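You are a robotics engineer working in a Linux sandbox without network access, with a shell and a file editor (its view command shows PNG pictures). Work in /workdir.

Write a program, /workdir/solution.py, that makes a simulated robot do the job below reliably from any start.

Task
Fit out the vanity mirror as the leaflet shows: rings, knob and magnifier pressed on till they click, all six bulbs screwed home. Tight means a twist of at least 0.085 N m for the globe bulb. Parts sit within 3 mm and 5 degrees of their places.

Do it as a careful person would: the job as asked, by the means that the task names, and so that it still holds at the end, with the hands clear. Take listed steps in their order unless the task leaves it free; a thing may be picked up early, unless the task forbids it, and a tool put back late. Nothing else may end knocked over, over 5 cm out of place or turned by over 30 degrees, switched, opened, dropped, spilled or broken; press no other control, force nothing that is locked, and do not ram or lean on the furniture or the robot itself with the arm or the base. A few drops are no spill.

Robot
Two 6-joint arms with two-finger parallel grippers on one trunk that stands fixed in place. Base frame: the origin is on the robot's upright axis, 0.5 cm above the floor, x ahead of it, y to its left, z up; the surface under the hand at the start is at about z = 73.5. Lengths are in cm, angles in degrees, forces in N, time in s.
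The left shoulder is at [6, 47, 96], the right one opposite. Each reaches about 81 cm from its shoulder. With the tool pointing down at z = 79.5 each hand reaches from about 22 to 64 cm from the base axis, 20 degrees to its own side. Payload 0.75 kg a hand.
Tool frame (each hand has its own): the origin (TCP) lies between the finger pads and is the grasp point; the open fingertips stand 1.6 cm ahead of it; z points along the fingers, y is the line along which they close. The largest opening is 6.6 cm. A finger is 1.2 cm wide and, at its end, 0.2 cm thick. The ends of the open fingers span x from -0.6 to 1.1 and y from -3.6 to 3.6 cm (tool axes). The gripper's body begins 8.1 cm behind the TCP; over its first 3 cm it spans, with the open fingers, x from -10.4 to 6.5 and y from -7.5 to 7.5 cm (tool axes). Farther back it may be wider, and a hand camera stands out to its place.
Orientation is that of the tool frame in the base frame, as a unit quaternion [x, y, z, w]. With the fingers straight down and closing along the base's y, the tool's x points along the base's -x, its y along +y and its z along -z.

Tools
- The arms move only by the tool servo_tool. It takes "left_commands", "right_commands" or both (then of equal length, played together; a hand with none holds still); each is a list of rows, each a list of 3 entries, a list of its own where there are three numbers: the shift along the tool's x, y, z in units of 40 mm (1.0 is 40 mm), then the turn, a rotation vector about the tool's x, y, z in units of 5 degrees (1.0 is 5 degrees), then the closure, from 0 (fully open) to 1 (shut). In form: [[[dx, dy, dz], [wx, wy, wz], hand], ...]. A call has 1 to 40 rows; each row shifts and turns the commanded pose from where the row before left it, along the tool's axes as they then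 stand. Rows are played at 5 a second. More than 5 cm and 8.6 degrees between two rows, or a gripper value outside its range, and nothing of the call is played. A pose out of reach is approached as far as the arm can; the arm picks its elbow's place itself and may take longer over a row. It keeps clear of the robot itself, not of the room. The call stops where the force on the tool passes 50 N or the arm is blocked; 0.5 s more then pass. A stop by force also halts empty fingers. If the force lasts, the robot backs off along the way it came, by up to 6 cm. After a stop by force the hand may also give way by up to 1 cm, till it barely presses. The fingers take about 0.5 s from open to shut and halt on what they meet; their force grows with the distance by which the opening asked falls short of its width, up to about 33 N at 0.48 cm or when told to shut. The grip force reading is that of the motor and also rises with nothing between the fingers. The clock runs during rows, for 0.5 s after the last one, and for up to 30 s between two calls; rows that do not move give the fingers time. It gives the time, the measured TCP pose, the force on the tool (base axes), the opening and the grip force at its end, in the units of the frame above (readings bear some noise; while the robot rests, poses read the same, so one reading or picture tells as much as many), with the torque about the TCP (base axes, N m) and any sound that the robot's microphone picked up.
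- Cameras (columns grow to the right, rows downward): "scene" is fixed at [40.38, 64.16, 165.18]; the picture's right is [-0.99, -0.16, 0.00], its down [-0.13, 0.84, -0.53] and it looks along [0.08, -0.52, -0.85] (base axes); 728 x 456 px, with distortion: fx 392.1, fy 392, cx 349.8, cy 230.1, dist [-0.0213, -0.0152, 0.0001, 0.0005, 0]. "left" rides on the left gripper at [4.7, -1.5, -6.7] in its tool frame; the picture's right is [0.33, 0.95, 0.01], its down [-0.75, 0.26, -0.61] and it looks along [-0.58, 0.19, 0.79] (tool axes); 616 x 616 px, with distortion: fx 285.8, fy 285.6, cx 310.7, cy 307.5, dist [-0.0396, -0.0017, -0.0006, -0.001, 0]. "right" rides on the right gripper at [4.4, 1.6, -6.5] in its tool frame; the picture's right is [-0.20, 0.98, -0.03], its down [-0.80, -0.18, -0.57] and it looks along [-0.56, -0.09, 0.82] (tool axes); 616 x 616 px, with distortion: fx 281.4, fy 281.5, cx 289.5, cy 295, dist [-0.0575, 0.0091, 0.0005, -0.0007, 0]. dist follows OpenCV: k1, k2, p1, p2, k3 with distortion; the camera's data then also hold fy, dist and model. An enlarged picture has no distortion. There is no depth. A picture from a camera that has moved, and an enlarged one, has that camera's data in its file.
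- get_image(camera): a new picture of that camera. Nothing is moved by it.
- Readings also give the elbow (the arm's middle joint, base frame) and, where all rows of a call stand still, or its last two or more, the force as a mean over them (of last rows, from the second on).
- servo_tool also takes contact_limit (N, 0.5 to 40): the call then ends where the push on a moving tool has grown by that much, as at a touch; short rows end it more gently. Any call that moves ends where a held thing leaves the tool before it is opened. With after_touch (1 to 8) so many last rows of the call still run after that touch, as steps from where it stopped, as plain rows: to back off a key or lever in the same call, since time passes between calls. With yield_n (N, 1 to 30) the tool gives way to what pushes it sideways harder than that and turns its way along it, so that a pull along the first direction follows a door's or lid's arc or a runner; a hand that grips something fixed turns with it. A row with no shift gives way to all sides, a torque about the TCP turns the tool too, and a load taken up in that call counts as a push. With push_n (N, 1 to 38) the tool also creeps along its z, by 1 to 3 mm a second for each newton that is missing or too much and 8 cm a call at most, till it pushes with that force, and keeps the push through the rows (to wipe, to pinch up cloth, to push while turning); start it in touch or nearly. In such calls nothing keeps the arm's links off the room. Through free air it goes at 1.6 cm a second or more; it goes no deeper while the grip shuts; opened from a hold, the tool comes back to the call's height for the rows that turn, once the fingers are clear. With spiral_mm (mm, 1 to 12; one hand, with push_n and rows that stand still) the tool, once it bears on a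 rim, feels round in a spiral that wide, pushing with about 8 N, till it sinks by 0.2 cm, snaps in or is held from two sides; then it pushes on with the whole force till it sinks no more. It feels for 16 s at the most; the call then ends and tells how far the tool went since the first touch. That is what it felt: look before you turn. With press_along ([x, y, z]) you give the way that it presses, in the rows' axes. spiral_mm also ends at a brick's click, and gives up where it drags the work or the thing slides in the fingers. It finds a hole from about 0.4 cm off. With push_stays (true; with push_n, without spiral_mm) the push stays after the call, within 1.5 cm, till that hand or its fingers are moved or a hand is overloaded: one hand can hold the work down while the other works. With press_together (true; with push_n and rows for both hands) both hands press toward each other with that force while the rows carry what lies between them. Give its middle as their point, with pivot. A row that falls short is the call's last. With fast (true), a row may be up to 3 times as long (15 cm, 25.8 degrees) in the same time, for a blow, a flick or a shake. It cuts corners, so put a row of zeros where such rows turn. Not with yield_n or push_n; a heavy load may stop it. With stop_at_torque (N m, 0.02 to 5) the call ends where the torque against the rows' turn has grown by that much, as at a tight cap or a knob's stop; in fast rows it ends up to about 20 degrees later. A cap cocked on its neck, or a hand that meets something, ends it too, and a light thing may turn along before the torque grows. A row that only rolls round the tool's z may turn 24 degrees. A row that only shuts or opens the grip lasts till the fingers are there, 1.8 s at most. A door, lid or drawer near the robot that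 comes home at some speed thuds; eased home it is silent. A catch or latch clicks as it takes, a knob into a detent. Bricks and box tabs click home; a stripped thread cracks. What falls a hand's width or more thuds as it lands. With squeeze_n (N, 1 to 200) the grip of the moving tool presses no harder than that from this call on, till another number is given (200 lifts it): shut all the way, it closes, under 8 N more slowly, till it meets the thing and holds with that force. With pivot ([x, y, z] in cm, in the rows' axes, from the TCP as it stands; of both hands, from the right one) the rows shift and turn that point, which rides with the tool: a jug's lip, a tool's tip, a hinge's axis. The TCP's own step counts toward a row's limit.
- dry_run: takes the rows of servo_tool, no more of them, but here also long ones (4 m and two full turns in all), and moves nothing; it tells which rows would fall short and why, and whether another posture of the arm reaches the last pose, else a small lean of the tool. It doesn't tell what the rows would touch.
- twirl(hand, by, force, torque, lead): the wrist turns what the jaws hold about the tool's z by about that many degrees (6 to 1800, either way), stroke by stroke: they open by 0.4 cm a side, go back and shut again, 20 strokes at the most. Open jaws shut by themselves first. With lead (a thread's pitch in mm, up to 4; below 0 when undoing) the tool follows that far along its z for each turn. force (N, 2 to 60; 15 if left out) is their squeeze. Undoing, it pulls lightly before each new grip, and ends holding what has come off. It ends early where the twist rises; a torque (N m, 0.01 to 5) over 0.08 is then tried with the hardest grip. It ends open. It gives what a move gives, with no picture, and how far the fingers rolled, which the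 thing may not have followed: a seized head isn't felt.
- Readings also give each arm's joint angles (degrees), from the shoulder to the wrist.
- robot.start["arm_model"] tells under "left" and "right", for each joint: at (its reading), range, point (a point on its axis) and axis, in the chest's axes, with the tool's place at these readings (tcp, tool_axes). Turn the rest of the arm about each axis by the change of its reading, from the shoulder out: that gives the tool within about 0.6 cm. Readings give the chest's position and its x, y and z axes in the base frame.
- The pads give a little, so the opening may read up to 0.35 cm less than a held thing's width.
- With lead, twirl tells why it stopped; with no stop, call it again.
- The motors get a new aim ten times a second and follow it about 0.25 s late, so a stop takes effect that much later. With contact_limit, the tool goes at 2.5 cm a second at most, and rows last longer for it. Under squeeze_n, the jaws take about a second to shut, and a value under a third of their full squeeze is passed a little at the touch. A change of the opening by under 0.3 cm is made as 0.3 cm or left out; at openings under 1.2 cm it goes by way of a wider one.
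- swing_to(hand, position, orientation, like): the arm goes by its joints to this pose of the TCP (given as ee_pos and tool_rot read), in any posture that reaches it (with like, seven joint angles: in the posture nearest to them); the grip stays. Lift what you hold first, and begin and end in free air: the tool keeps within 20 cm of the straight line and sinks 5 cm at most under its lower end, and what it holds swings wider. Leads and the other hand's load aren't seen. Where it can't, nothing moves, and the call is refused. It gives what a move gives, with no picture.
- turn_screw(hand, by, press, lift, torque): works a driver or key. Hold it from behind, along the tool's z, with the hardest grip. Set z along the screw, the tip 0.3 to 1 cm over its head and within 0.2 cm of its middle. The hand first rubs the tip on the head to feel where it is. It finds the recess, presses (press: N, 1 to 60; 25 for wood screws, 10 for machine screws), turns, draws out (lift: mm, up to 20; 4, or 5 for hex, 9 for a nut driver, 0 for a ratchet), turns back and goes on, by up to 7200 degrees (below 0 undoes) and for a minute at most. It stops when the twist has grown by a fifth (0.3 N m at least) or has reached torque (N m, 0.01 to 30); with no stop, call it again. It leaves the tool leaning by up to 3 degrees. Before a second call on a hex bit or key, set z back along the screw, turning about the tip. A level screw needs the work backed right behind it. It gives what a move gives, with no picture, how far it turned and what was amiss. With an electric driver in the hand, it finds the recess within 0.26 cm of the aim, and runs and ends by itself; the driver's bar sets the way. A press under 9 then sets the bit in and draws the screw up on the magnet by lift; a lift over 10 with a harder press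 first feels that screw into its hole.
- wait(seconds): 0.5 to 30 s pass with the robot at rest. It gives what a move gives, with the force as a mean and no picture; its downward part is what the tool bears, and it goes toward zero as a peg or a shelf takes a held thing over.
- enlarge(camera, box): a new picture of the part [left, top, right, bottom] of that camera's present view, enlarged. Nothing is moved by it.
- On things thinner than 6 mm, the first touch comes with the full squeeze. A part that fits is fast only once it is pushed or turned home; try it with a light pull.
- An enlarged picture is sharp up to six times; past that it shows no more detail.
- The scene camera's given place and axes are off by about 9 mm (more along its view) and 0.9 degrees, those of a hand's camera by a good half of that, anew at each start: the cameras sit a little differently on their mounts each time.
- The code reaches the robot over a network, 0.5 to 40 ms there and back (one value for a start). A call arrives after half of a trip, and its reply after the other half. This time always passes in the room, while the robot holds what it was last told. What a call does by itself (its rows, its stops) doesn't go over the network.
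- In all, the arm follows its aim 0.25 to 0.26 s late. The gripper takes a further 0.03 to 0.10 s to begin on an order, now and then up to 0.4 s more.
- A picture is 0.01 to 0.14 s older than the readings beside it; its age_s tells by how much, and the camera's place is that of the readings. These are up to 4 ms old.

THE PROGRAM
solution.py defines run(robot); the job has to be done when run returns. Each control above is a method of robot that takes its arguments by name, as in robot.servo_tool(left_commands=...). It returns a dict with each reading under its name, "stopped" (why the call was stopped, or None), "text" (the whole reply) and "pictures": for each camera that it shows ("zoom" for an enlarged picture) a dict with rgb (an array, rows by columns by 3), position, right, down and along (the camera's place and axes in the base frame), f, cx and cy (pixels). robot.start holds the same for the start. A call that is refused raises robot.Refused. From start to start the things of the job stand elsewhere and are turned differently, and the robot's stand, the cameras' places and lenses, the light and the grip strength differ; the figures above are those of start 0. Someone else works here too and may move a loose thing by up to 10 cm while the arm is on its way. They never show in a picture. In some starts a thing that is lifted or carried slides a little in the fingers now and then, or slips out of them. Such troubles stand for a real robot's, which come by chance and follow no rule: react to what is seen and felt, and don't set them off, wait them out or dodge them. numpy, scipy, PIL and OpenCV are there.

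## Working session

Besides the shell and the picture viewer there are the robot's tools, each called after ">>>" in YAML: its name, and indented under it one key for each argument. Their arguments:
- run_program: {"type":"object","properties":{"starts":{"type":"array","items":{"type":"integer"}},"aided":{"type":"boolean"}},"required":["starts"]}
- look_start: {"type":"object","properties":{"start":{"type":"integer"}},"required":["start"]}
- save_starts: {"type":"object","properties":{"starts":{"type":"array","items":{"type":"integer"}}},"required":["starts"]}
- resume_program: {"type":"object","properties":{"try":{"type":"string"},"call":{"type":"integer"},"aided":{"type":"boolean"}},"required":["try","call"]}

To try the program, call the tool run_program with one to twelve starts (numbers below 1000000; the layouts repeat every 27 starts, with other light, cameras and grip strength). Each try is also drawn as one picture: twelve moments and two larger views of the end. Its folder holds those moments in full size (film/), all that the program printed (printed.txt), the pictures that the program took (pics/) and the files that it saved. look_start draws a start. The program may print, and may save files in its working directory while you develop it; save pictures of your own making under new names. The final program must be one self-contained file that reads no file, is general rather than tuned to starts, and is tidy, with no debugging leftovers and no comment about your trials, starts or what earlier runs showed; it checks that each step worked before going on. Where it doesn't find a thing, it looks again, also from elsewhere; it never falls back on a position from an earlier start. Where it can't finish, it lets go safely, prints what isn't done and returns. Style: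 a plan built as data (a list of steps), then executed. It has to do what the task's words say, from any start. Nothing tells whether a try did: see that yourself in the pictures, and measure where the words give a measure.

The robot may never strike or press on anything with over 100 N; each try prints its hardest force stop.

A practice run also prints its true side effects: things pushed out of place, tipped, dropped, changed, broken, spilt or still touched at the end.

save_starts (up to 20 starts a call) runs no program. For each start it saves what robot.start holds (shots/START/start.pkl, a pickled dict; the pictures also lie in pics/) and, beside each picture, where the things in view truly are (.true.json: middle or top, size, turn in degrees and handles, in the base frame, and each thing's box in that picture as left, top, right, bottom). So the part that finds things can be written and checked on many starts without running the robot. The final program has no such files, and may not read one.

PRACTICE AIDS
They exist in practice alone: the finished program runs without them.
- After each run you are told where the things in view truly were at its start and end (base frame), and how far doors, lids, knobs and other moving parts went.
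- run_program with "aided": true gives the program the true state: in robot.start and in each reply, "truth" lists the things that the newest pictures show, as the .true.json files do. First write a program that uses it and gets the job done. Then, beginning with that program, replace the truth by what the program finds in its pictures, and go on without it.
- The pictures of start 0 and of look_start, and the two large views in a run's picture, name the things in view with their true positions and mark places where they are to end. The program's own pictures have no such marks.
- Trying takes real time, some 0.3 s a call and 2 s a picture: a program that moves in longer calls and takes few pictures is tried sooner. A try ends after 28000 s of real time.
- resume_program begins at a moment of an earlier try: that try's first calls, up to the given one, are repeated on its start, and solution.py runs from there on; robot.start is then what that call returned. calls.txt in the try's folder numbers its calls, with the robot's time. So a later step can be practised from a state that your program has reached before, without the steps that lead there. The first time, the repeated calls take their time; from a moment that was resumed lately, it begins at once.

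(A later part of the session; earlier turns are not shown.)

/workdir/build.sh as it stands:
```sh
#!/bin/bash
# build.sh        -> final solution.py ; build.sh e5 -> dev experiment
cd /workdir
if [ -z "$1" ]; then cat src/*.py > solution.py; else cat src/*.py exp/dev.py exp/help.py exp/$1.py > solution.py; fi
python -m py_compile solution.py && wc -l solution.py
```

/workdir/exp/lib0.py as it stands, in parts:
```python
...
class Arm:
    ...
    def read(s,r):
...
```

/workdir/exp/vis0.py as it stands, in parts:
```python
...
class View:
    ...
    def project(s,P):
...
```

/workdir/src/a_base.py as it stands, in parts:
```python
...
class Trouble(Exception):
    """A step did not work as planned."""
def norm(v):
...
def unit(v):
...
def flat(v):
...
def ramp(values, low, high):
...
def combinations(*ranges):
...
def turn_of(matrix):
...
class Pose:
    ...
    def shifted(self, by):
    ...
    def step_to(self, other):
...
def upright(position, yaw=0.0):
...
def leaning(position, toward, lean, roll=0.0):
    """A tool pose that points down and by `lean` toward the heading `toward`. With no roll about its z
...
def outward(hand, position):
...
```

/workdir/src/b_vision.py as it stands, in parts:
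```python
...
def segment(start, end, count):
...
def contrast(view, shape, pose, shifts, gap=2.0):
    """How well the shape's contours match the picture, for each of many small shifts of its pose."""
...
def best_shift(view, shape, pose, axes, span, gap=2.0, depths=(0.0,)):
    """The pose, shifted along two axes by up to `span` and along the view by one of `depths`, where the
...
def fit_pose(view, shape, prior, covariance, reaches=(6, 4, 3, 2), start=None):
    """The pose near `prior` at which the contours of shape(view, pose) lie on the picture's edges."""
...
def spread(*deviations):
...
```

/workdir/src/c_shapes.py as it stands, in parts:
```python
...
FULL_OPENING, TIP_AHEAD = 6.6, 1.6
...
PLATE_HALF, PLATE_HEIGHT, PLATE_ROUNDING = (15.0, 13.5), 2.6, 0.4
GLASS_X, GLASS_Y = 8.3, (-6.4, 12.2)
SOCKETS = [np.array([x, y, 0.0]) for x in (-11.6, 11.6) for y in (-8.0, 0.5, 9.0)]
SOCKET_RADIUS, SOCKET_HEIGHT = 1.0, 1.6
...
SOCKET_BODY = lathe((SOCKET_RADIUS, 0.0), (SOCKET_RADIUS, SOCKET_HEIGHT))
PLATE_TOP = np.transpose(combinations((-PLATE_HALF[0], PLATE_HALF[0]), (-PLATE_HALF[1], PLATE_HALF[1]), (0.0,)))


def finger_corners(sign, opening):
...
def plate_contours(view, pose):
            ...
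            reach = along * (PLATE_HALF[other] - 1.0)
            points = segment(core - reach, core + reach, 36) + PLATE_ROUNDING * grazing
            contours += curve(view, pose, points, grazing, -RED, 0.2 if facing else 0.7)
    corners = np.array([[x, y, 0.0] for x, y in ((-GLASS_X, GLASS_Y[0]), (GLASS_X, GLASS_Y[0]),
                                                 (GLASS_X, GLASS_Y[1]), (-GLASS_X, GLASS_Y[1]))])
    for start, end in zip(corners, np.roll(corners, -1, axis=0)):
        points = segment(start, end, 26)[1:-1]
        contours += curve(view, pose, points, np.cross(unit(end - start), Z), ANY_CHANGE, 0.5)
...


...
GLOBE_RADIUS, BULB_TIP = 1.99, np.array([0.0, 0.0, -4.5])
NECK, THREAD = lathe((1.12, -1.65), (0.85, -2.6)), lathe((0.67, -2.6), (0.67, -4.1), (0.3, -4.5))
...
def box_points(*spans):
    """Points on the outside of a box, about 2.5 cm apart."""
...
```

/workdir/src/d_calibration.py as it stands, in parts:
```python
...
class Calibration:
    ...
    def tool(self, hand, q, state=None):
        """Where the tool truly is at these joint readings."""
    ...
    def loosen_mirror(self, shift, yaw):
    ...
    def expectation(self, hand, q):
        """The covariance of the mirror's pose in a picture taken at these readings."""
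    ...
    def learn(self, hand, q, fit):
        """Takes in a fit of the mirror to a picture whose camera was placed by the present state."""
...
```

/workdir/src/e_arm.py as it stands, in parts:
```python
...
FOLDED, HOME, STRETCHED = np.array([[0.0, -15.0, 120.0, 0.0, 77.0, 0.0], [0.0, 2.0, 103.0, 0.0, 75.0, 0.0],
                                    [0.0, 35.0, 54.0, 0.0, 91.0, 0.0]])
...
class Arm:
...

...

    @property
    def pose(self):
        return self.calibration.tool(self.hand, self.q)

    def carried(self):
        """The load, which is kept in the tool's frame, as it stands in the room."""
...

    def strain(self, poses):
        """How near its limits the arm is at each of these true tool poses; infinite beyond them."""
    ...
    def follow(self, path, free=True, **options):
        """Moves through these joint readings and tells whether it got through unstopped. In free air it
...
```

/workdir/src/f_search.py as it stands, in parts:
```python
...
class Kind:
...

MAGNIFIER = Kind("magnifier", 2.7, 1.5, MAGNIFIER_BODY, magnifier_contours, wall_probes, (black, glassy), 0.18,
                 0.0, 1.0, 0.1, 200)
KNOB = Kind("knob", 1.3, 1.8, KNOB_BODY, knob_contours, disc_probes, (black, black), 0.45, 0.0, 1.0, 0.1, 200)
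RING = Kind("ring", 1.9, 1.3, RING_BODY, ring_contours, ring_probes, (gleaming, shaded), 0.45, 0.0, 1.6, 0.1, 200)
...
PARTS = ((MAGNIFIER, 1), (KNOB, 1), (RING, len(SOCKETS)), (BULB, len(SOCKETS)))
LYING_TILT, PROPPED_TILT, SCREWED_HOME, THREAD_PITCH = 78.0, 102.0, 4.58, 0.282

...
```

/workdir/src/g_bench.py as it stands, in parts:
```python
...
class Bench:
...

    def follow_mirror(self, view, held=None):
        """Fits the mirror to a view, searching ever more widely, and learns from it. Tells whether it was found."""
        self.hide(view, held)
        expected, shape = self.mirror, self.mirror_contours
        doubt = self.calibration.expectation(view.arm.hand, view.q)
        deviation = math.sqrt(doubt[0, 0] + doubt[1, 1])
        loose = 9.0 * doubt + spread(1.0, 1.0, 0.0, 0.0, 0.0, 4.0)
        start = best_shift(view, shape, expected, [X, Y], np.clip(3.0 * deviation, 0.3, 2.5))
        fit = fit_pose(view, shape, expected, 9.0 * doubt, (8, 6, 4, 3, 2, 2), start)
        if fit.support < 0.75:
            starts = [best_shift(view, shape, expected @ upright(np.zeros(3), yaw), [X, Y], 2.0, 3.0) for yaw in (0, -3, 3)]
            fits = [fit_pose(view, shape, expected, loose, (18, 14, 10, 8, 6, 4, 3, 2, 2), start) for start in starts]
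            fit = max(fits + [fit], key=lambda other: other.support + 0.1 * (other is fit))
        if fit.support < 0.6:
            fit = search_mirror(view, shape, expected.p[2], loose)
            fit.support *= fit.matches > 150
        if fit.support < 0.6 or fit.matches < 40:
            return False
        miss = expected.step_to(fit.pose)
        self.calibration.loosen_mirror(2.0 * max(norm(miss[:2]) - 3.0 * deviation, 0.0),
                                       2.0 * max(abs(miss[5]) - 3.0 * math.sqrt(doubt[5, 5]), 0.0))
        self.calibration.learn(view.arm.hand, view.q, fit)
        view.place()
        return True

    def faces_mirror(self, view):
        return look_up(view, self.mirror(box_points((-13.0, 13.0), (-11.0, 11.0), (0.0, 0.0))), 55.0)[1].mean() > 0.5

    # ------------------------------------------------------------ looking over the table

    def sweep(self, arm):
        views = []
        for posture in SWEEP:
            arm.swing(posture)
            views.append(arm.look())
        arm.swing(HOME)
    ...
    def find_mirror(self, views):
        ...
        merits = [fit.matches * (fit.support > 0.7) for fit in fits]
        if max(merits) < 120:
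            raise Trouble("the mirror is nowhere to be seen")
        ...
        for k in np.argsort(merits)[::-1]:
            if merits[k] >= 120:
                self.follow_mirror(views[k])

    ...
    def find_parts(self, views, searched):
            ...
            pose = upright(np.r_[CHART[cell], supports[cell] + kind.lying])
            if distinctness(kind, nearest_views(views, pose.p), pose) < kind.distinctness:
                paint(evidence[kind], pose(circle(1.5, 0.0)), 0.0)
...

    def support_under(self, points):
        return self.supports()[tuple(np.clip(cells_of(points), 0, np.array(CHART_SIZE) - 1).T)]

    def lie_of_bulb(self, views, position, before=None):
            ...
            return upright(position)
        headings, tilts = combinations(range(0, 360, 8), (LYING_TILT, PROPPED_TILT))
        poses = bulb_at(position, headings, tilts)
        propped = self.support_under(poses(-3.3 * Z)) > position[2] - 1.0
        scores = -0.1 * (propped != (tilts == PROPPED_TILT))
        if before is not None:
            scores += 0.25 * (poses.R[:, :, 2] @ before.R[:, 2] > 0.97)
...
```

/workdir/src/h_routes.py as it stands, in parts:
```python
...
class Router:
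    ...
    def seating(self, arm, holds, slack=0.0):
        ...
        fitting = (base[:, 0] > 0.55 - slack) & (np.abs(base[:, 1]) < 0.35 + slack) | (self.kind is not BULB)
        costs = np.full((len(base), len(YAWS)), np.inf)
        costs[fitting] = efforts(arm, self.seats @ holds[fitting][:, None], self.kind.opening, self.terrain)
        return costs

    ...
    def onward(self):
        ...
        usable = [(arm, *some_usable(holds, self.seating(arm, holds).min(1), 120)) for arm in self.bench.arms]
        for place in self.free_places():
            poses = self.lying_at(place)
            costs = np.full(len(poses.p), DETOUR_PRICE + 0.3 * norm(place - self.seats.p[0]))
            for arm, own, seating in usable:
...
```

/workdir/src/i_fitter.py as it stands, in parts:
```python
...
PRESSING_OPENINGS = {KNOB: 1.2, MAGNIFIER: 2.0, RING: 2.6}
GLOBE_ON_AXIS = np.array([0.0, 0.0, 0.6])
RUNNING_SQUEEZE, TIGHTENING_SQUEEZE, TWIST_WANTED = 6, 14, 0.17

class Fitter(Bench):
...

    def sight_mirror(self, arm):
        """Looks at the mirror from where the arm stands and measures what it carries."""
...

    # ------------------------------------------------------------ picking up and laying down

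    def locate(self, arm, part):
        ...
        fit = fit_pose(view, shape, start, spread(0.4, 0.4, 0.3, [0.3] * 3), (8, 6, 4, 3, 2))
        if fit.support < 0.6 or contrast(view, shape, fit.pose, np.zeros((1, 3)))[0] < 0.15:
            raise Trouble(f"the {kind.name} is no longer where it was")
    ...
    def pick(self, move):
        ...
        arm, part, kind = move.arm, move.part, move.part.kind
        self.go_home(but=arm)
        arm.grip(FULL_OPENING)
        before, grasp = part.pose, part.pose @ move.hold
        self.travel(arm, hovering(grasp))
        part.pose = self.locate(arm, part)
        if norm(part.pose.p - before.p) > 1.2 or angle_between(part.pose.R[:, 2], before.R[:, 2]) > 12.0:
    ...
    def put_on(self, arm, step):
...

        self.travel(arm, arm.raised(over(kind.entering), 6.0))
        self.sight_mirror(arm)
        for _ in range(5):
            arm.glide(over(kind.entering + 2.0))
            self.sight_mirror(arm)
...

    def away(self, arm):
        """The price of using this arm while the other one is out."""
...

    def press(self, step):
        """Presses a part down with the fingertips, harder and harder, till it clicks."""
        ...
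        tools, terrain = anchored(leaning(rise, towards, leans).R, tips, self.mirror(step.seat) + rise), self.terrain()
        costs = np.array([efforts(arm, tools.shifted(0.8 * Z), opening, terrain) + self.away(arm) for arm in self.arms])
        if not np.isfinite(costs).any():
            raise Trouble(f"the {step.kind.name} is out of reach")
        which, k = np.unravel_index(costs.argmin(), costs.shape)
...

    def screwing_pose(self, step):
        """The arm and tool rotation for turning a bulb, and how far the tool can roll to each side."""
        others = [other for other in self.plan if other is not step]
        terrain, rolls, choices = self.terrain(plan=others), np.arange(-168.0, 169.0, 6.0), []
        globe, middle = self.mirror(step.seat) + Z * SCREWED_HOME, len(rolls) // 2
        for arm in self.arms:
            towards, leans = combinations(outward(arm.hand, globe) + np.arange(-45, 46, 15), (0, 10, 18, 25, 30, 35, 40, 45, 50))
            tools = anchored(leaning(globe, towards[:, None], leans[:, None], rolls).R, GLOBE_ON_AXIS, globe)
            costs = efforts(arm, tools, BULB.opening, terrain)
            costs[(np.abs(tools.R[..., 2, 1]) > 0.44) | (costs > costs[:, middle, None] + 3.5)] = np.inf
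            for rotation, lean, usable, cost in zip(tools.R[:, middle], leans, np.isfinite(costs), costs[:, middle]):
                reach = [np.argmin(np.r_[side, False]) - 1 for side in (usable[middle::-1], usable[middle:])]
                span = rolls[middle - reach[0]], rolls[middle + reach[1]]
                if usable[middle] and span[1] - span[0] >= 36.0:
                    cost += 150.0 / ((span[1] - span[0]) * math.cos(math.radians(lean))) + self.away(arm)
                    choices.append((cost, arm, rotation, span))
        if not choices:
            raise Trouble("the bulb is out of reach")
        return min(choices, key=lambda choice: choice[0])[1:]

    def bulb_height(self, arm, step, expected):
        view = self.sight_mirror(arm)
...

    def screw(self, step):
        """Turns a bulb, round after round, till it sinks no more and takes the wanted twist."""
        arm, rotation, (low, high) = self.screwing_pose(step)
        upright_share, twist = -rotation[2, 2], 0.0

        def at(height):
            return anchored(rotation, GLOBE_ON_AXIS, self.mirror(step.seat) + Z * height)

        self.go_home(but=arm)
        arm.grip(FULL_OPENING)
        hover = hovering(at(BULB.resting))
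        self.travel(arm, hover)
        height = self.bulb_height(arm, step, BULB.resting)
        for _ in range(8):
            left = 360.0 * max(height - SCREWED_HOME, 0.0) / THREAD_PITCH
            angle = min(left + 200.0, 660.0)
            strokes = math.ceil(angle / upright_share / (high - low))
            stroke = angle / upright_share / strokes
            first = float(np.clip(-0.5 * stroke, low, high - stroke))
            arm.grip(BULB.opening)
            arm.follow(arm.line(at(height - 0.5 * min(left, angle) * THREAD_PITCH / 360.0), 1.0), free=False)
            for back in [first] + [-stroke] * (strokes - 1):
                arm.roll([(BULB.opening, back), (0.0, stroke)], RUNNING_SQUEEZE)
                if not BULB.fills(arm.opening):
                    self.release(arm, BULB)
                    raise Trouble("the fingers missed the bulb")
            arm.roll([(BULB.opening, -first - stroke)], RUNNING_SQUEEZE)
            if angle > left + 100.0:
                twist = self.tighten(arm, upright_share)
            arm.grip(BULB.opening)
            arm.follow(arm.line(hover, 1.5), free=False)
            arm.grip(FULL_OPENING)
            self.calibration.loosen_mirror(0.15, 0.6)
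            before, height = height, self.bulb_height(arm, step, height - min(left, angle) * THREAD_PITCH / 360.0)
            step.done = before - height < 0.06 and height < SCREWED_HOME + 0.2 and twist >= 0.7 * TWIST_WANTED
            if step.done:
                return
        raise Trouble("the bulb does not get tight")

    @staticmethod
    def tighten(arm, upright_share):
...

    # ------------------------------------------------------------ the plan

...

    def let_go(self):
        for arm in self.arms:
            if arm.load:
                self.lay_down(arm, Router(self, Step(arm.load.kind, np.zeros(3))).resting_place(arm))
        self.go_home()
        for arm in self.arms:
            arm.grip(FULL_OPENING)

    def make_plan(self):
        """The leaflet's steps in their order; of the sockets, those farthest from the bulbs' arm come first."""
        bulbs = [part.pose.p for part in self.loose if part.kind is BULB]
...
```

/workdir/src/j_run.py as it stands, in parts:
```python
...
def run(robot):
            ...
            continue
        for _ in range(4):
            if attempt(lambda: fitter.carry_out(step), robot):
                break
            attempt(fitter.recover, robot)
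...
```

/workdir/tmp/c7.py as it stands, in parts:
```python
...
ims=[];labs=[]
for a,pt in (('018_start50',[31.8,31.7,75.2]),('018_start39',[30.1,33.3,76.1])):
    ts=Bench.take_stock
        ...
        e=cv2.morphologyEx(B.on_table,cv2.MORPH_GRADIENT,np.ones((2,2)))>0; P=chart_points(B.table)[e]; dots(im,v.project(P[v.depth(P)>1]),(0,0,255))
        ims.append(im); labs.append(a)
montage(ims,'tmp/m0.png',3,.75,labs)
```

View /workdir/tmp/m0.png

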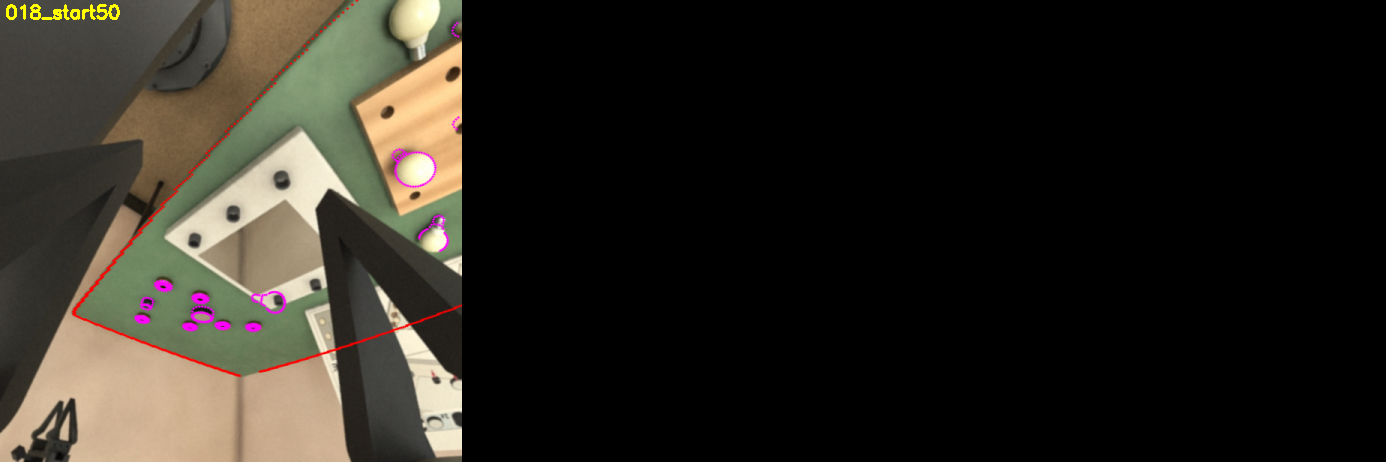

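```bash
cd /workdir && sed -i "s/(('018_start50',\[31.8,31.7,75.2\]),('018_start39',\[30.1,33.3,76.1\]))/(('018_start50',[45.1,35.9,77.7]),)/" tmp/c7.py && python - <<'E'
s=open('/workdir/tmp/c7.py').read()
s=s.replace("[:3]:","[:5]:").replace("ims.append(im); labs.append(a)","u=v.project(np.array(pt)).astype(int); im=bgr(v); im=cv2.copyMakeBorder(im,80,80,80,80,0); ims.append(cv2.resize(im[u[1]:u[1]+160,u[0]:u[0]+160],(400,400),interpolation=cv2.INTER_CUBIC)); labs.append(str(v.pose.p.round()))")
open('/workdir/tmp/c7.py','w').write(s)
E
python tmp/c7.py >/dev/null; python - <<'E'
import json,glob
for n in range(27):
    for f in glob.glob(f'/workdir/shots/{n}/pics/*scene.true.json'):
        T=json.load(open(f)); T=T if isinstance(T,list) else T.get('things',T)
        print(n,[t.get('tilt') for t in T if t['name']=='globe bulb'],[t.get('tilt') for t in T if 'rack' in t['name']], set(t.get('tilt') for t in T if t['name'] in('trim ring','dimmer knob','magnifying mirror')))
E
```

```text
0 [72, 72, 108, 80, 80, 72] [180] {0}
2 [80, 80, 80, 97, 72, 72] [0] {0}
3 [72, 72, 80, 80, 80, 80] [0] {0}
4 [72, 80, 80, 80, 72, 80] [180] {0}
5 [80, 72, 80, 72, 80, 72] [0] {0}
6 [80, 72, 80, 80, 72, 80] [0] {0}
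8 [72, 72, 80, 80, 72, 80] [0] {0}
9 [80, 72, 80, 72, 80, 80] [0] {0}
10 [80, 80, 80, 80, 80, 80] [0] {0}
12 [76, 80, 80, 80, 72, 72] [0] {0}
13 [80, 80, 80, 80, 72, 80] [0] {0}
14 [79, 80, 80, 80, 80, 80] [0] {0}
15 [72, 80, 80, 97, 72, 80] [0] {0}
17 [80, 80, 80, 80, 80, 72] [180] {0}
18 [72, 80, 72, 80, 72, 80] [0] {0}
19 [80, 80, 72, 80, 72, 72] [0] {0}
21 [80, 72, 72, 75, 72, 80] [0] {0}
22 [72, 72, 80, 80, 80, 80] [0] {0}
23 [72, 72, 72, 0, 72, 72] [0] {0}
24 [80, 80, 80, 80, 72, 72] [0] {0}
25 [80, 0, 80, 72, 80, 80] [0] {0}
26 [80, 72, 72, 80, 80, 80] [0] {0}
```

View /workdir/tmp/m0.png

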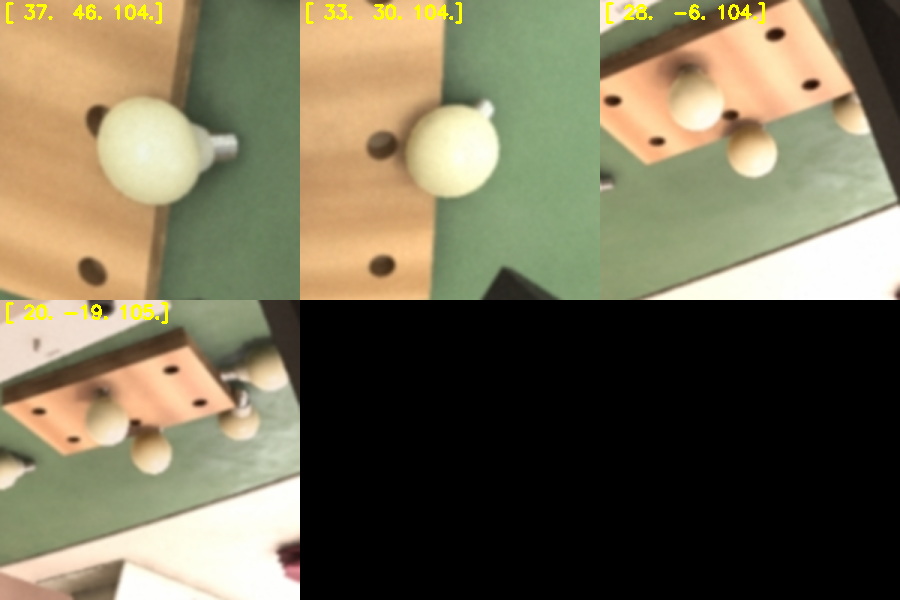

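```bash
cd /workdir && python - <<'E'
p='src/g_bench.py'; s=open(p).read()
s=s.replace('''            if distinctness(kind, nearest_views(views, pose.p), pose) < kind.distinctness:''','''            if evidence[kind][cell] * distinctness(kind, nearest_views(views, pose.p), pose) < kind.distinctness:''')
s=s.replace('''        headings, tilts = combinations(range(0, 360, 8), (LYING_TILT, PROPPED_TILT))
        poses = bulb_at(position, headings, tilts)
        propped = self.support_under(poses(-3.3 * Z)) > position[2] - 1.0
        scores = -0.1 * (propped != (tilts == PROPPED_TILT))
''','''        poses = bulb_at(position, *combinations(range(0, 360, 8), (30.0, 54.0, LYING_TILT, 102.0)))
        threads = poses(THREAD[::6])
        scores = -0.1 * ramp(np.abs((threads[..., 2] - self.support_under(threads)).min(1) - 0.3), 0.5, 1.2)
''')
s=s.replace('''        return self.supports()[tuple(np.clip(cells_of(points), 0, np.array(CHART_SIZE) - 1).T)]''','''        cells = np.clip(cells_of(points), 0, np.array(CHART_SIZE) - 1)
        return self.supports()[cells[..., 0], cells[..., 1]]''')
open(p,'w').write(s)
p='src/f_search.py'; s=open(p).read()
s=s.replace("(black, glassy), 0.18,","(black, glassy), 0.11,").replace("), 0.45, ","), 0.33, ")
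s=s.replace("LYING_TILT, PROPPED_TILT, SCREWED_HOME, THREAD_PITCH = 78.0, 102.0, 4.58, 0.282","LYING_TILT, SCREWED_HOME, THREAD_PITCH = 78.0, 4.58, 0.282")
open(p,'w').write(s)
E
grep -n PROPPED src/*.py; (timeout 560 python tmp/c6.py 018_start50 018_start42 018_start35 2>&1 | cut -c1-260 | head -30) & timeout 560 python tmp/c6.py 018_start27 018_start49 018_start39 2>&1 | cut -c1-260 | head; wait
```

```text
50 err 0.65 axes 3 8 4 26 6  m 0.85/0.78 vs 0.47/0.00 k 0.82/0.86 vs 0.43/0.24 r 0.90/0.65 vs 0.49/0.08 b 0.66/0.65 vs 0.35/0.34 MISS ('globe bulb', [31.8, 31.7, 75.2])
42 err 0.65 axes 6 2 27 5 4 2  m 0.81/0.56 vs 0.33/0.00 k 0.78/0.81 vs 0.52/0.24 r 0.91/0.59 vs 0.55/0.25 b 0.89/0.70 vs 0.55/0.42 
35 err 0.54 axes 6 2 5 2 22 2  m 0.75/0.47 vs 0.41/0.06 k 0.66/0.71 vs 0.56/0.21 r 0.83/0.61 vs 0.52/0.26 b 0.86/0.76 vs 0.47/0.40 
27 err 0.41 axes 6 4 5 7 6 6  m 0.88/0.62 vs 0.41/0.17 k 0.95/0.87 vs 0.41/0.00 r 0.86/0.69 vs 0.52/0.09 b 0.88/0.63 vs 0.50/0.33 
49 err 0.51 axes 3 6 6 6 5 6  m 0.78/0.44 vs 0.38/0.10 k 0.73/0.75 vs 0.57/0.15 r 0.89/0.64 vs 0.59/0.28 b 0.85/0.79 vs 0.60/0.44 
39 err 0.47 axes 12 23 7 7 4  m 0.80/0.71 vs 0.33/0.11 k 0.87/0.88 vs 0.66/0.22 r 0.88/0.73 vs 0.51/0.13 b 0.90/0.79 vs 0.35/0.25 MISS ('globe bulb', [30.1, 33.3, 76.1])
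```

```bash
cd /workdir && python - <<'E'
p='src/c_shapes.py'; s=open(p).read()
s=s.replace("segment(core - reach, core + reach, 36)","segment(core - reach, core + reach, 64)").replace("segment(start, end, 26)[1:-1]","segment(start, end, 46)[1:-1]")
s=s.replace('''PLATE_TOP = np.transpose(combinations((-PLATE_HALF[0], PLATE_HALF[0]), (-PLATE_HALF[1], PLATE_HALF[1]), (0.0,)))
''','''PLATE_TOP = np.transpose(combinations((-PLATE_HALF[0], PLATE_HALF[0]), (-PLATE_HALF[1], PLATE_HALF[1]), (0.0,)))
GLASS_CORNERS = np.array([[-8.3, -6.4, 0.0], [8.3, -6.4, 0.0], [8.3, 12.2, 0.0], [-8.3, 12.2, 0.0]])
''').replace("GLASS_X, GLASS_Y = 8.3, (-6.4, 12.2)\n","")
old=s[s.index("    corners = np.array([[x, y, 0.0] for x, y in ((-GLASS_X"):s.index("        points = segment(start, end, 46)")]
s=s.replace(old,"    for start, end in zip(GLASS_CORNERS, np.roll(GLASS_CORNERS, -1, axis=0)):\n")
open(p,'w').write(s)

p='src/g_bench.py'; s=open(p).read()
old=s[s.index("    def follow_mirror("):s.index("    # ------------------------------------------------------------ looking over the table")]
new='''    def follow_mirror(self, view, held=None):
        """Fits the mirror to a view, searching ever more widely, and learns from it. Tells whether it was found."""
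        self.hide(view, held)
        expected, shape = self.mirror, self.mirror_contours
        doubt = self.calibration.expectation(view.arm.hand, view.q)
        deviation = math.sqrt(doubt[0, 0] + doubt[1, 1])
        loose = 9.0 * doubt + spread(1.0, 1.0, 0.0, 0.0, 0.0, 4.0)
        start = best_shift(view, shape, expected, [X, Y], np.clip(3.0 * deviation, 0.3, 2.5))
        fit = fit_pose(view, shape, expected, 9.0 * doubt, (8, 6, 4, 3, 2, 2), start)
        if fit.support < 0.75:
            starts = [best_shift(view, shape, expected @ upright(np.zeros(3), yaw), [X, Y], 2.0, 3.0) for yaw in (0, -3, 3)]
            fits = [fit_pose(view, shape, expected, loose, (18, 14, 10, 8, 6, 4, 3, 2, 2), start) for start in starts]
            fit = max([fit] + fits, key=lambda other: other.support * (other.matches > 80) + 0.1 * (other is fit))
        if fit.support < 0.6:
            fit = search_mirror(view, shape, expected.p[2], loose)
            fit.support *= fit.matches > 220
        if fit.support < 0.6 or fit.matches < 25:
            return False
        miss = expected.step_to(fit.pose)
        self.calibration.loosen_mirror(2.0 * max(norm(miss[:2]) - 3.0 * deviation, 0.0),
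                                       2.0 * max(abs(miss[5]) - 3.0 * math.sqrt(doubt[5, 5]), 0.0))
        self.calibration.learn(view.arm.hand, view.q, fit)
        view.place()
        return True

    def faces_mirror(self, view):
        return look_up(view, self.mirror(box_points((-13.0, 13.0), (-11.0, 11.0), (0.0, 0.0))), 55.0)[1].mean() > 0.5

    def blindness(self, arm, tools):
        """A price for how few of the mirror's corners and sockets the camera faces at each of these tool poses."""
        cameras = tools @ arm.mount
        rays = (self.mirror(np.r_[PLATE_TOP, GLASS_CORNERS, SOCKETS]) - cameras.p[..., None, :]) @ cameras.R
        return 2.0 * ramp(np.sum(np.abs(rays[..., :2]).max(-1) < 0.9 * rays[..., 2], axis=-1), 8.0, 1.0)

'''
s=s.replace(old,new).replace("max(merits) < 120","max(merits) < 180").replace("merits[k] >= 120","merits[k] >= 180")
open(p,'w').write(s)

p='src/h_routes.py'; s=open(p).read()
s=s.replace('''        costs = np.full((len(base), len(YAWS)), np.inf)
        costs[fitting] = efforts(arm, self.seats @ holds[fitting][:, None], self.kind.opening, self.terrain)
''','''        costs, tools = np.full((len(base), len(YAWS)), np.inf), self.seats @ holds[fitting][:, None]
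        costs[fitting] = efforts(arm, tools, self.kind.opening, self.terrain) + self.bench.blindness(arm, tools.shifted(3.0 * Z))
''')
s=s.replace('''        for place in self.free_places():
            poses = self.lying_at(place)
            costs = np.full''','''        if not any(len(seating) for _, _, seating in usable):
            raise Trouble(f"the {self.kind.name}'s place is out of reach")
        for place in self.free_places():
            poses = self.lying_at(place)
            costs = np.full''')
open(p,'w').write(s)

p='src/i_fitter.py'; s=open(p).read()
s=s.replace('''GLOBE_ON_AXIS = np.array([0.0, 0.0, 0.6])
RUNNING_SQUEEZE, TIGHTENING_SQUEEZE, TWIST_WANTED = 6, 14, 0.17''','''GLOBE_ON_AXIS, SINKING = np.array([0.1, 0.0, -0.25]), THREAD_PITCH / 360.0
RUNNING_SQUEEZE, TIGHTENING_SQUEEZE, TWIST_WANTED = 4.5, 12, 0.17''')
s=s.replace('''    def sight_mirror(self, arm):''','''    def come_over(self, arm, goal):
        """Comes to a pose over the mirror by way of a higher one from which the camera overlooks it."""
        back = -unit(flat(goal.R[:, 2])) * min(10.0 * math.tan(math.radians(max(lean_of(goal) - 15.0, 0.0))), 7.0)
        lookouts = [arm.raised(goal, 5.0).shifted(share * back) for share in (1.0, 0.5, 0.0)]
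        self.travel(arm, min(lookouts, key=lambda pose: np.isinf(arm.strain(pose)) or self.hazard(arm, [pose]) > 0.0))
        self.sight_mirror(arm)

    def sight_mirror(self, arm):''')
open(p,'w').write(s)
E
grep -n GLASS_ src/*.py tmp/*.py | cut -c1-120 | head
```

```text
src/c_shapes.py:14:GLASS_CORNERS = np.array([[-8.3, -6.4, 0.0], [8.3, -6.4, 0.0], [8.3, 12.2, 0.0], [-8.3, 12.2, 0.0]])
src/c_shapes.py:62:    for start, end in zip(GLASS_CORNERS, np.roll(GLASS_CORNERS, -1, axis=0)):
src/g_bench.py:176:        rays = (self.mirror(np.r_[PLATE_TOP, GLASS_CORNERS, SOCKETS]) - cameras.p[..., None, :]) @ ca
tmp/g3.py:6:    g=dict(zip(names,G)); globals().update(SOCKETS=[np.array([s*g['sx'],g[y],0]) for s in(-1,1) for y in('y0
```

```bash
cd /workdir && python - <<'E'
p='src/i_fitter.py'; s=open(p).read()
def sub(a,b,new):
    global s
    i=s.index(a); j=s.index(b,i); s=s[:i]+new+s[j:]
sub("    def come_over(","    # ------------------------------------------------------------ picking up",'''    def come_over(self, arm, goal):
        """Comes to well above a pose on the mirror, and looks at the mirror from where the camera overlooks it."""
        back = min(10.0 * math.tan(math.radians(max(lean_of(goal) - 15.0, 0.0))), 7.0)
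        self.go_home(but=arm)
        self.travel(arm, arm.raised(goal.shifted(-back * unit(flat(goal.R[:, 2]))), 5.0))
        self.sight_mirror(arm)
        if back > 1.0:
            arm.glide(arm.raised(goal, 4.0), 2.5)

    def sight_mirror(self, arm):
        """Looks at the mirror from where the arm stands and measures what it carries."""
        view = arm.look()
        found = self.follow_mirror(view, arm.carried())
        if arm.load:
            self.measure_load(arm, view)
        if not found and self.blindness(arm, arm.pose) < 1.0:
            raise Trouble("the mirror is not where it was")
        return view

''')
s=s.replace("if fit.support < 0.6 or contrast(view, shape, fit.pose, np.zeros((1, 3)))[0] < 0.15:","if fit.support < 0.45 or contrast(view, shape, fit.pose, np.zeros((1, 3)))[0] < kind.distinctness + 0.05:")
s=s.replace('''        self.travel(arm, arm.raised(over(kind.entering), 6.0))
        self.sight_mirror(arm)
        for _ in range(5):
            arm.glide(over(kind.entering + 2.0))''','''        for _ in range(4):
            self.come_over(arm, over(kind.entering + 2.0))
            arm.glide(over(kind.entering + 2.0))''')
s=s.replace('''        costs = np.array([efforts(arm, tools.shifted(0.8 * Z), opening, terrain) + self.away(arm) for arm in self.arms])
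''','''        costs = np.array([efforts(arm, tools.shifted(0.8 * Z), opening, terrain) + self.away(arm)
                          + self.blindness(arm, tools.shifted(3.0 * Z)) for arm in self.arms])
''')
s=s.replace('''        self.go_home(but=arm)
        self.travel(arm, over(3.0))
        self.sight_mirror(arm)
        arm.grip(opening)
''','''        self.come_over(arm, over(2.0))
        arm.grip(opening)
''')
sub("    def screwing_pose(","    def bulb_height(",'''    def screwing_pose(self, step):
        """The arm and tool rotation for turning a bulb, and how far the tool can roll to each side."""
        others = [other for other in self.plan if other is not step]
        terrain, rolls, choices = self.terrain(plan=others), np.arange(-168.0, 169.0, 6.0), []
        globe, middle = self.mirror(step.seat) + Z * SCREWED_HOME, len(rolls) // 2
        for arm in self.arms:
            towards, leans = combinations(outward(arm.hand, globe) + np.arange(-45, 46, 15), (0, 8, *range(15, 51, 5)))
            tools = anchored(leaning(globe, towards[:, None], leans[:, None], rolls).R, GLOBE_ON_AXIS, globe)
            costs = efforts(arm, tools, BULB.opening, terrain)
            costs[(np.abs(tools.R[..., 2, 1]) > 0.27) | (costs > costs[:, middle, None] + 3.5)] = np.inf
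            for rotation, lean, usable, cost in zip(tools.R[:, middle], leans, np.isfinite(costs), costs[:, middle]):
                reach = [np.argmin(np.r_[side, False]) - 1 for side in (usable[middle::-1], usable[middle:])]
                span = rolls[middle - reach[0]], rolls[middle + reach[1]]
                if usable[middle] and span[1] - span[0] >= 30.0:
                    cost += 150.0 / ((span[1] - span[0]) * math.cos(math.radians(lean))) + self.away(arm)
                    choices.append((cost, arm, rotation, span))
        if not choices:
            raise Trouble("the bulb is out of reach")
        return min(choices, key=lambda choice: choice[0])[1:]

''')
sub("    def screw(","    # ------------------------------------------------------------ the plan",'''    def screw(self, step):
        """Runs a bulb down with a light grip, looking between rounds how far it has sunk, and ends when it
        sinks no more and has taken the wanted twist."""
        arm, rotation, (low, high) = self.screwing_pose(step)
        upright_share, squeeze = -rotation[2, 2], RUNNING_SQUEEZE

        def at(height):
            return anchored(rotation, GLOBE_ON_AXIS, self.mirror(step.seat) + Z * height)

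        self.come_over(arm, at(BULB.resting + 2.0))
        arm.grip(FULL_OPENING)
        arm.glide(hovering(at(BULB.resting)))
        height = self.bulb_height(arm, step, BULB.resting)
        for _ in range(9):
            left = max(height - SCREWED_HOME, 0.0) / SINKING
            ending = left < 140.0
            angle = left + 100.0 if ending else min(left - 50.0, 660.0)
            sinking = min(angle, left) * SINKING
            arm.grip(BULB.opening)
            arm.follow(arm.line(at(height - 0.5 * sinking), 1.0), free=False)
            self.turn_bulb(arm, angle / upright_share, (max(low, -30.0), min(high - 6.0, 24.0)) if ending else (low, high), squeeze)
            twist = upright_share * self.tighten(arm, TWIST_WANTED / upright_share) if ending else 0.0
            arm.grip(BULB.opening)
            arm.roll([(BULB.opening, turn_of(arm.pose.R.T @ rotation)[2])], squeeze)
            arm.follow(arm.line(hovering(at(BULB.resting)), 1.5), free=False)
            arm.grip(FULL_OPENING)
            self.calibration.loosen_mirror(0.15, 0.6)
            before, height = height, self.bulb_height(arm, step, height - sinking)
            held_back = angle * SINKING - (before - height)
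            step.done = held_back > 0.045 and height < SCREWED_HOME + 0.15 and twist >= 0.75 * TWIST_WANTED
            if step.done:
                return
            squeeze += 2.5 * (not ending and held_back > 0.6 * sinking)
        raise Trouble("the bulb does not get tight")

    @staticmethod
    def turn_bulb(arm, roll, span, squeeze):
        """Rolls the shut fingers by this much in all, in strokes that stay within the span."""
        count = math.ceil(roll / (span[1] - span[0]))
        stroke = roll / count
        for back in [np.clip(-0.5 * stroke, span[0], span[1] - stroke)] + [-stroke] * (count - 1):
            arm.roll([(BULB.opening, back), (0.0, stroke)], squeeze)
            if arm.opening < 1.5 * GLOBE_RADIUS:
                raise Trouble("the fingers missed the bulb")

    @staticmethod
    def tighten(arm, wanted):
        """Rolls on a little at a time with a firm grip, and tells the greatest torque that it met."""
        torque = 0.0
        for _ in range(5):
            arm.roll([(0.0, 2.0)], TIGHTENING_SQUEEZE)
            torque = max(torque, -arm.torque @ arm.pose.R[:, 2])
            if torque >= wanted:
                break
        return torque

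''')
sub("    def let_go(","    def make_plan(",'''    def let_go(self):
        for arm in sorted(self.arms, key=self.away):
            if arm.load and arm.load.kind.fills(arm.opening):
                self.lay_down(arm, Router(self, Step(arm.load.kind, np.zeros(3))).resting_place(arm))
            arm.load = None
            arm.grip(arm.opening + 1.6)
            self.go_home(but=self.arms[arm is self.arms[0]])
            arm.grip(FULL_OPENING)

''')
open(p,'w').write(s)
E
cat exp/e13.py; sed -n 1,60p src/i_fitter.py
```

```text
def main(robot):
    f=Fitter(robot); f.get_to_know(); f.plan=f.make_plan(); P=f.plan
    for step in (P[0],P[1],P[2],P[7],P[8],P[13]):
        ok=attempt(lambda: f.carry_out(step),robot); print(step.kind.name,ok,robot.n,round(robot.t))
        if not ok: attempt(f.recover,robot)
    f.let_go()


# ---------------------------------------------------------------- fitting the parts

PRESSING_OPENINGS = {KNOB: 1.2, MAGNIFIER: 2.0, RING: 2.6}
GLOBE_ON_AXIS, SINKING = np.array([0.1, 0.0, -0.25]), THREAD_PITCH / 360.0
RUNNING_SQUEEZE, TIGHTENING_SQUEEZE, TWIST_WANTED = 4.5, 12, 0.17


class Fitter(Bench):
    """The moves by which parts are brought to the mirror and made fast."""

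    # ------------------------------------------------------------ getting about

    def travel(self, arm, goal):
        """Brings the tool down to a pose, by the shortest of some ways that clears everything."""
        body = [finger_points(arm.opening), GRIPPER_BODY] + (arm.load.outside() if arm.load else [])
        body, terrain, ways = np.concatenate(body), self.terrain(), []
        for level in (8.0, 12.0, 17.0, 23.0):
            start, end = (arm.raised(pose, max(self.table + level - pose.p[2], 0.0)) for pose in (arm.pose, goal))
            first, last = arm.joints(start), arm.joints(end)
            for stops in ([first, last], [first, HOME + WAIST * first[0], HOME + WAIST * last[0], last]):
                path = [q for ends in zip(stops, stops[1:]) for q in arm.arc(*ends)]
                hazard = terrain.hazard(np.array([self.calibration.tool(arm.hand, q)(body) for q in path]))
                ways.append((hazard + 0.02 * (len(path) + level), start, path))
        _, start, path = min(ways, key=lambda way: way[0])
        if norm(start.p - arm.pose.p) > 0.3:
            arm.glide(start, 2.5)
        arm.move(path + path[-1:])
        arm.jump(arm.command)
        arm.glide(goal, 2.0)

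    def go_home(self, but=None):
        for arm in self.arms:
            if arm is not but and np.abs(arm.q - HOME).max() > 6.0:
                self.travel(arm, self.calibration.tool(arm.hand, HOME))

    def come_over(self, arm, goal):
        """Comes to well above a pose on the mirror, and looks at the mirror from where the camera overlooks it."""
        back = min(10.0 * math.tan(math.radians(max(lean_of(goal) - 15.0, 0.0))), 7.0)
        self.go_home(but=arm)
        self.travel(arm, arm.raised(goal.shifted(-back * unit(flat(goal.R[:, 2]))), 5.0))
        self.sight_mirror(arm)
        if back > 1.0:
            arm.glide(arm.raised(goal, 4.0), 2.5)

    def sight_mirror(self, arm):
        """Looks at the mirror from where the arm stands and measures what it carries."""
        view = arm.look()
        found = self.follow_mirror(view, arm.carried())
        if arm.load:
            self.measure_load(arm, view)
        if not found and self.blindness(arm, arm.pose) < 1.0:
            raise Trouble("the mirror is not where it was")
        return view

    # ------------------------------------------------------------ picking up and laying down

    def locate(self, arm, part):
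        """The pose of a loose part, seen from just above it."""
```

```bash
cd /workdir && python - <<'E'
p='src/i_fitter.py'; s=open(p).read()
s=s.replace('''    def go_home(self, but=None):
        for arm in self.arms:
            if arm is not but and np.abs(arm.q - HOME).max() > 6.0:
                self.travel(arm, self.calibration.tool(arm.hand, HOME))
''','''    def go_home(self, arm):
        if not arm.at_home:
            self.travel(arm, self.calibration.tool(arm.hand, HOME))

    def make_way_for(self, arm):
        self.go_home(next(other for other in self.arms if other is not arm))
''')
s=s.replace("self.go_home(but=arm)","self.make_way_for(arm)").replace("self.go_home(but=self.arms[arm is self.arms[0]])","self.go_home(arm)")
i=s.index("    def away("); j=s.index("    def press("); s=s[:i]+s[j:]
s=s.replace("self.away(arm)","arm.at_home").replace("key=self.away","key=lambda arm: arm.at_home")
open(p,'w').write(s)
p='src/e_arm.py'; s=open(p).read()
s=s.replace('''    def carried(self):''','''    @property
    def at_home(self):
        return bool(np.abs(self.q - HOME).max() < 6.0)

    def carried(self):''')
open(p,'w').write(s)
E
./build.sh e13
```

```text
1962 solution.py
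```

>>> run_program:
  starts: [0,15]
  aided: true

```text
start 0: the program ran to its end; ended at 737 s after 412 calls; force stops 0; side effects: none; picture: runs/021_start0/film.png
truly, at the start (base frame, cm): vanity mirror middle [52.8, 6.6, 75.6], turned -102.0 degrees; trim ring middle [57.7, -17.8, 74.1], turned -90.0 degrees; trim ring middle [45.6, -36.5, 74.1], turned -11.0 degrees; trim ring middle [43.1, -25.7, 74.1], turned 157.0 degrees; trim ring middle [53.0, -21.4, 74.1], turned -124.0 degrees; trim ring middle [39.3, -32.5, 74.1], turned -60.0 degrees; trim ring middle [55.7, -27.3, 74.1], turned -63.0 degrees; globe bulb middle [72.1, 27.9, 75.0], turned 75.0 degrees; globe bulb middle [53.3, 42.5, 75.0], turned 165.0 degrees; globe bulb middle [64.2, 41.4, 75.7], turned -163.0 degrees; globe bulb middle [70.6, 37.9, 75.1], turned 17.0 degrees; globe bulb middle [46.0, 49.2, 75.1], turned 26.0 degrees; globe bulb middle [42.7, 36.5, 75.0], turned 148.0 degrees; dimmer knob middle [55.4, -37.0, 74.3], turned 28.0 degrees; magnifying mirror middle [63.7, -22.7, 74.2], turned 172.0 degrees; bulb rack middle [55.9, 32.2, 74.5], turned 86.0 degrees
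truly, at the end (base frame, cm): vanity mirror middle [52.2, 6.7, 75.6], turned -102.0 degrees; trim ring middle [57.7, -17.8, 74.1], turned -90.0 degrees; trim ring middle [58.5, -6.6, 76.7], turned -118.0 degrees; trim ring middle [43.1, -25.7, 74.1], turned 157.0 degrees; trim ring middle [53.0, -21.4, 74.1], turned -124.0 degrees; trim ring middle [46.8, 19.7, 76.7], turned 75.0 degrees; trim ring middle [55.7, -27.3, 74.1], turned -63.0 degrees; globe bulb middle [72.1, 27.9, 75.0], turned 75.0 degrees; globe bulb middle [46.8, 19.7, 79.3], turned -28.0 degrees; globe bulb middle [64.2, 41.4, 75.7], turned -163.0 degrees; globe bulb middle [70.6, 37.9, 75.1], turned 17.0 degrees; globe bulb middle [58.5, -6.6, 79.3], turned 60.0 degrees; globe bulb middle [42.7, 36.5, 75.0], turned 148.0 degrees; dimmer knob middle [41.5, 4.9, 76.9], turned -137.0 degrees; magnifying mirror middle [63.7, -22.7, 74.2], turned 172.0 degrees; bulb rack middle [55.9, 32.2, 74.5], turned 86.0 degrees
knob True 88 142
Setback: the magnifier is no longer where it was
magnifier False 94 151
ring True 171 258
ring True 222 338
Setback: the right arm was stopped: stopped in row 15 (right hand): the held thing left the tool; the commanded pose is now the measured one
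bulb False 293 527
bulb True 405 728
calls 412 pics 96 t 738 cpu 40

start 15: the program ran to its end; ended at 700 s after 407 calls; force stops 0; side effects: none; picture: runs/021_start15/film.png
truly, at the start (base frame, cm): vanity mirror middle [47.4, -6.7, 75.4], turned 176.0 degrees; trim ring middle [39.9, -32.4, 74.0], turned -167.0 degrees; trim ring middle [45.8, -28.8, 74.0], turned -120.0 degrees; trim ring middle [62.5, -29.6, 74.0], turned -7.0 degrees; trim ring middle [38.1, -38.0, 74.0], turned -120.0 degrees; trim ring middle [54.0, -27.6, 74.0], turned -108.0 degrees; trim ring middle [54.7, -35.3, 74.0], turned 46.0 degrees; globe bulb middle [39.0, 12.5, 74.8], turned -104.0 degrees; globe bulb middle [50.9, 14.1, 74.9], turned -133.0 degrees; globe bulb middle [30.3, 21.1, 74.9], turned -133.0 degrees; globe bulb middle [39.3, 20.3, 75.4], turned 64.0 degrees; globe bulb middle [44.1, 41.4, 74.8], turned -137.0 degrees; globe bulb middle [66.3, 34.4, 74.9], turned 130.0 degrees; dimmer knob middle [30.2, -29.4, 74.2], turned 162.0 degrees; magnifying mirror middle [46.1, -38.8, 74.1], turned -13.0 degrees; bulb rack middle [47.3, 27.5, 74.4], turned -93.0 degrees
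truly, at the end (base frame, cm): vanity mirror middle [47.2, -6.7, 75.4], turned 175.0 degrees; trim ring middle [39.9, -32.4, 74.0], turned -167.0 degrees; trim ring middle [36.2, 2.2, 76.6], turned -151.0 degrees; trim ring middle [62.5, -29.6, 74.0], turned -7.0 degrees; trim ring middle [38.1, -38.0, 74.0], turned -120.0 degrees; trim ring middle [54.0, -27.6, 74.0], turned -108.0 degrees; trim ring middle [58.0, -16.6, 76.6], turned 95.0 degrees; globe bulb middle [39.0, 12.5, 74.8], turned -104.0 degrees; globe bulb middle [50.9, 14.1, 74.9], turned -133.0 degrees; globe bulb middle [58.0, -16.6, 79.2], turned -95.0 degrees; globe bulb middle [39.3, 20.3, 75.4], turned 64.0 degrees; globe bulb middle [36.2, 2.2, 79.2], turned 73.0 degrees; globe bulb middle [66.3, 34.4, 74.9], turned 130.0 degrees; dimmer knob middle [44.0, 3.6, 76.8], turned 27.0 degrees; magnifying mirror middle [51.5, 3.0, 76.7], turned -175.0 degrees; bulb rack middle [47.3, 27.5, 74.4], turned -93.0 degrees
knob True 82 129
Setback: the magnifier did not click
magnifier False 128 209
ring True 205 307
ring True 239 351
bulb True 336 552
bulb True 400 689
calls 407 pics 87 t 700 cpu 32
```

```bash
cd /workdir && python tmp/an.py 021_start0 50 420 | grep -v "mirror True 0.[89]\|mirror True 1" | cut -c1-110 | head -70
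```

```text
50 == knob [  4. -10.] t 77
50 move 1.4 right [ 56.   -37.    73.59] lean 20  
55  locate 0.87 [-0.06  0.18 -0.06  0.    0.    0.  ]
60  load 0.99 55 [-0.02 -0.04 -0.04  0.09  0.05 -0.05] w2.50
60   put_on
64  load 1.00 57 [-0.01 -0.01  0.02  0.1  -0.05 -0.04] w2.50
66  load 1.00 57 [ 0.    0.   -0.    0.13  0.03 -0.07] w2.50
69  load 0.89 52 [ 0.01  0.01 -0.01  0.04  0.01 -0.03] w2.50
71   press
      86 None snap
88 == magnifier [ -3.5 -10. ] t 142
88 move 3.6 right [ 64.5  -22.5   73.59] lean 38  
94 !locate the magnifier is no longer where it was
94   recover
136 == ring [11.6  9. ] t 200
136 move 2.5 right [ 46.   -36.5   73.61] lean 30  
141  locate 0.95 [0.21 0.13 0.   0.   0.   0.  ]
146  load 0.97 106 [ 0.03  0.   -0.01  0.01  0.06  0.01] w3.55
146   put_on
151  load 0.97 106 [ 0.02  0.01 -0.02 -0.05  0.16  0.05] w3.55
154  load 0.97 106 [-0.   -0.01  0.    0.06 -0.02 -0.03] w3.55
157  load 0.82 91 [-0.    0.01  0.    0.02  0.16 -0.  ] w3.55
159   press
      169 None snap
171 == ring [-11.6  -8. ] t 258
171 move 14.4 right [ 39.5  -32.5   73.61] lean 30 relay [50.96  3.56 76.19]
176  locate 0.95 [ 0.37  0.14 -0.03  0.    0.    0.  ]
181  load 1.00 113 [-0.03  0.01  0.05 -0.24  0.03  0.15] w3.62
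181   lay_down
186  load 0.97 110 [-0.   -0.01  0.02  0.08  0.05 -0.04] w3.62
189 move 0.9 left [50.93  3.52 76.19] lean 10  
197  locate 0.91 [  -0.02    0.02   -0.     -0.     -0.   -150.  ]
202  load 0.96 105 [ 0.02 -0.01 -0.01  0.01  0.15  0.01] w3.65
202   put_on
206  load 0.86 94 [-0.01  0.    0.02  0.06 -0.22  0.01] w3.65
208  load 0.95 103 [-0.   -0.    0.01  0.08 -0.02 -0.01] w3.65
211  load 0.84 92 [ 0.01 -0.   -0.01  0.14  0.17 -0.04] w3.65
213   press
      220 None snap
222 == bulb [11.6  9. ] t 338
222 move 10.5 left [46.8  48.31 75.43] lean 20  
227  locate 0.92 [ 0.13 -0.08  0.06  1.5   0.69  0.02]
232  load 0.80 70 [0.01 0.   0.02 0.27 0.16 0.06] w3.72
232   put_on
236  load 0.81 76 [-0.02  0.01  0.04 -0.32  0.53 -0.35] w3.72
239  load 0.88 80 [ 0.   -0.01 -0.01 -0.41 -0.42 -0.13] w3.72
242  mirror True 0.77 102 [-0.   -0.01 -0.   -0.06]
242  load 0.85 74 [ 0.    0.   -0.01 -0.02 -0.81  0.06] w3.72
244  screw right lean 25 [np.float64(-36.0), np.float64(36.0)]
256   bulb_height 5.428 0.94
274   bulb_height 4.931 0.90
288   bulb_height 4.628 0.94
      293 stopped in row 15 (right hand): the held thing left the tool; the commanded pose is now the measured
293 !screw the right arm was stopped: stopped in row 15 (righ
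293   recover
335 == bulb [-11.6  -8. ] t 576
335 move 3.5 left [53.98 43.7  75.53] lean 38  
340  locate 0.96 [ 0.02 -0.02  0.03  5.38 -2.33  2.55]
345  load 0.97 76 [ 0.01 -0.01  0.05  0.64 -0.28 -0.03] w3.60
345   put_on
350  load 0.90 72 [ 0.    0.01 -0.01  0.15 -0.12  0.06] w3.60
353  load 0.86 70 [-0.    0.    0.01  0.15  0.11  0.17] w3.60
356  load 0.79 58 [-0.    0.    0.    0.14  0.08  0.18] w3.60
358  screw left lean 0 [np.float64(-168.0), np.float64(168.0)]
366   bulb_height 5.357 0.96
376   bulb_height 4.863 1.00
384   bulb_height 4.612 0.94
390   tighten 0.581 0.94
395   bulb_height 4.511 0.98
400   tighten 0.431 0.98
```

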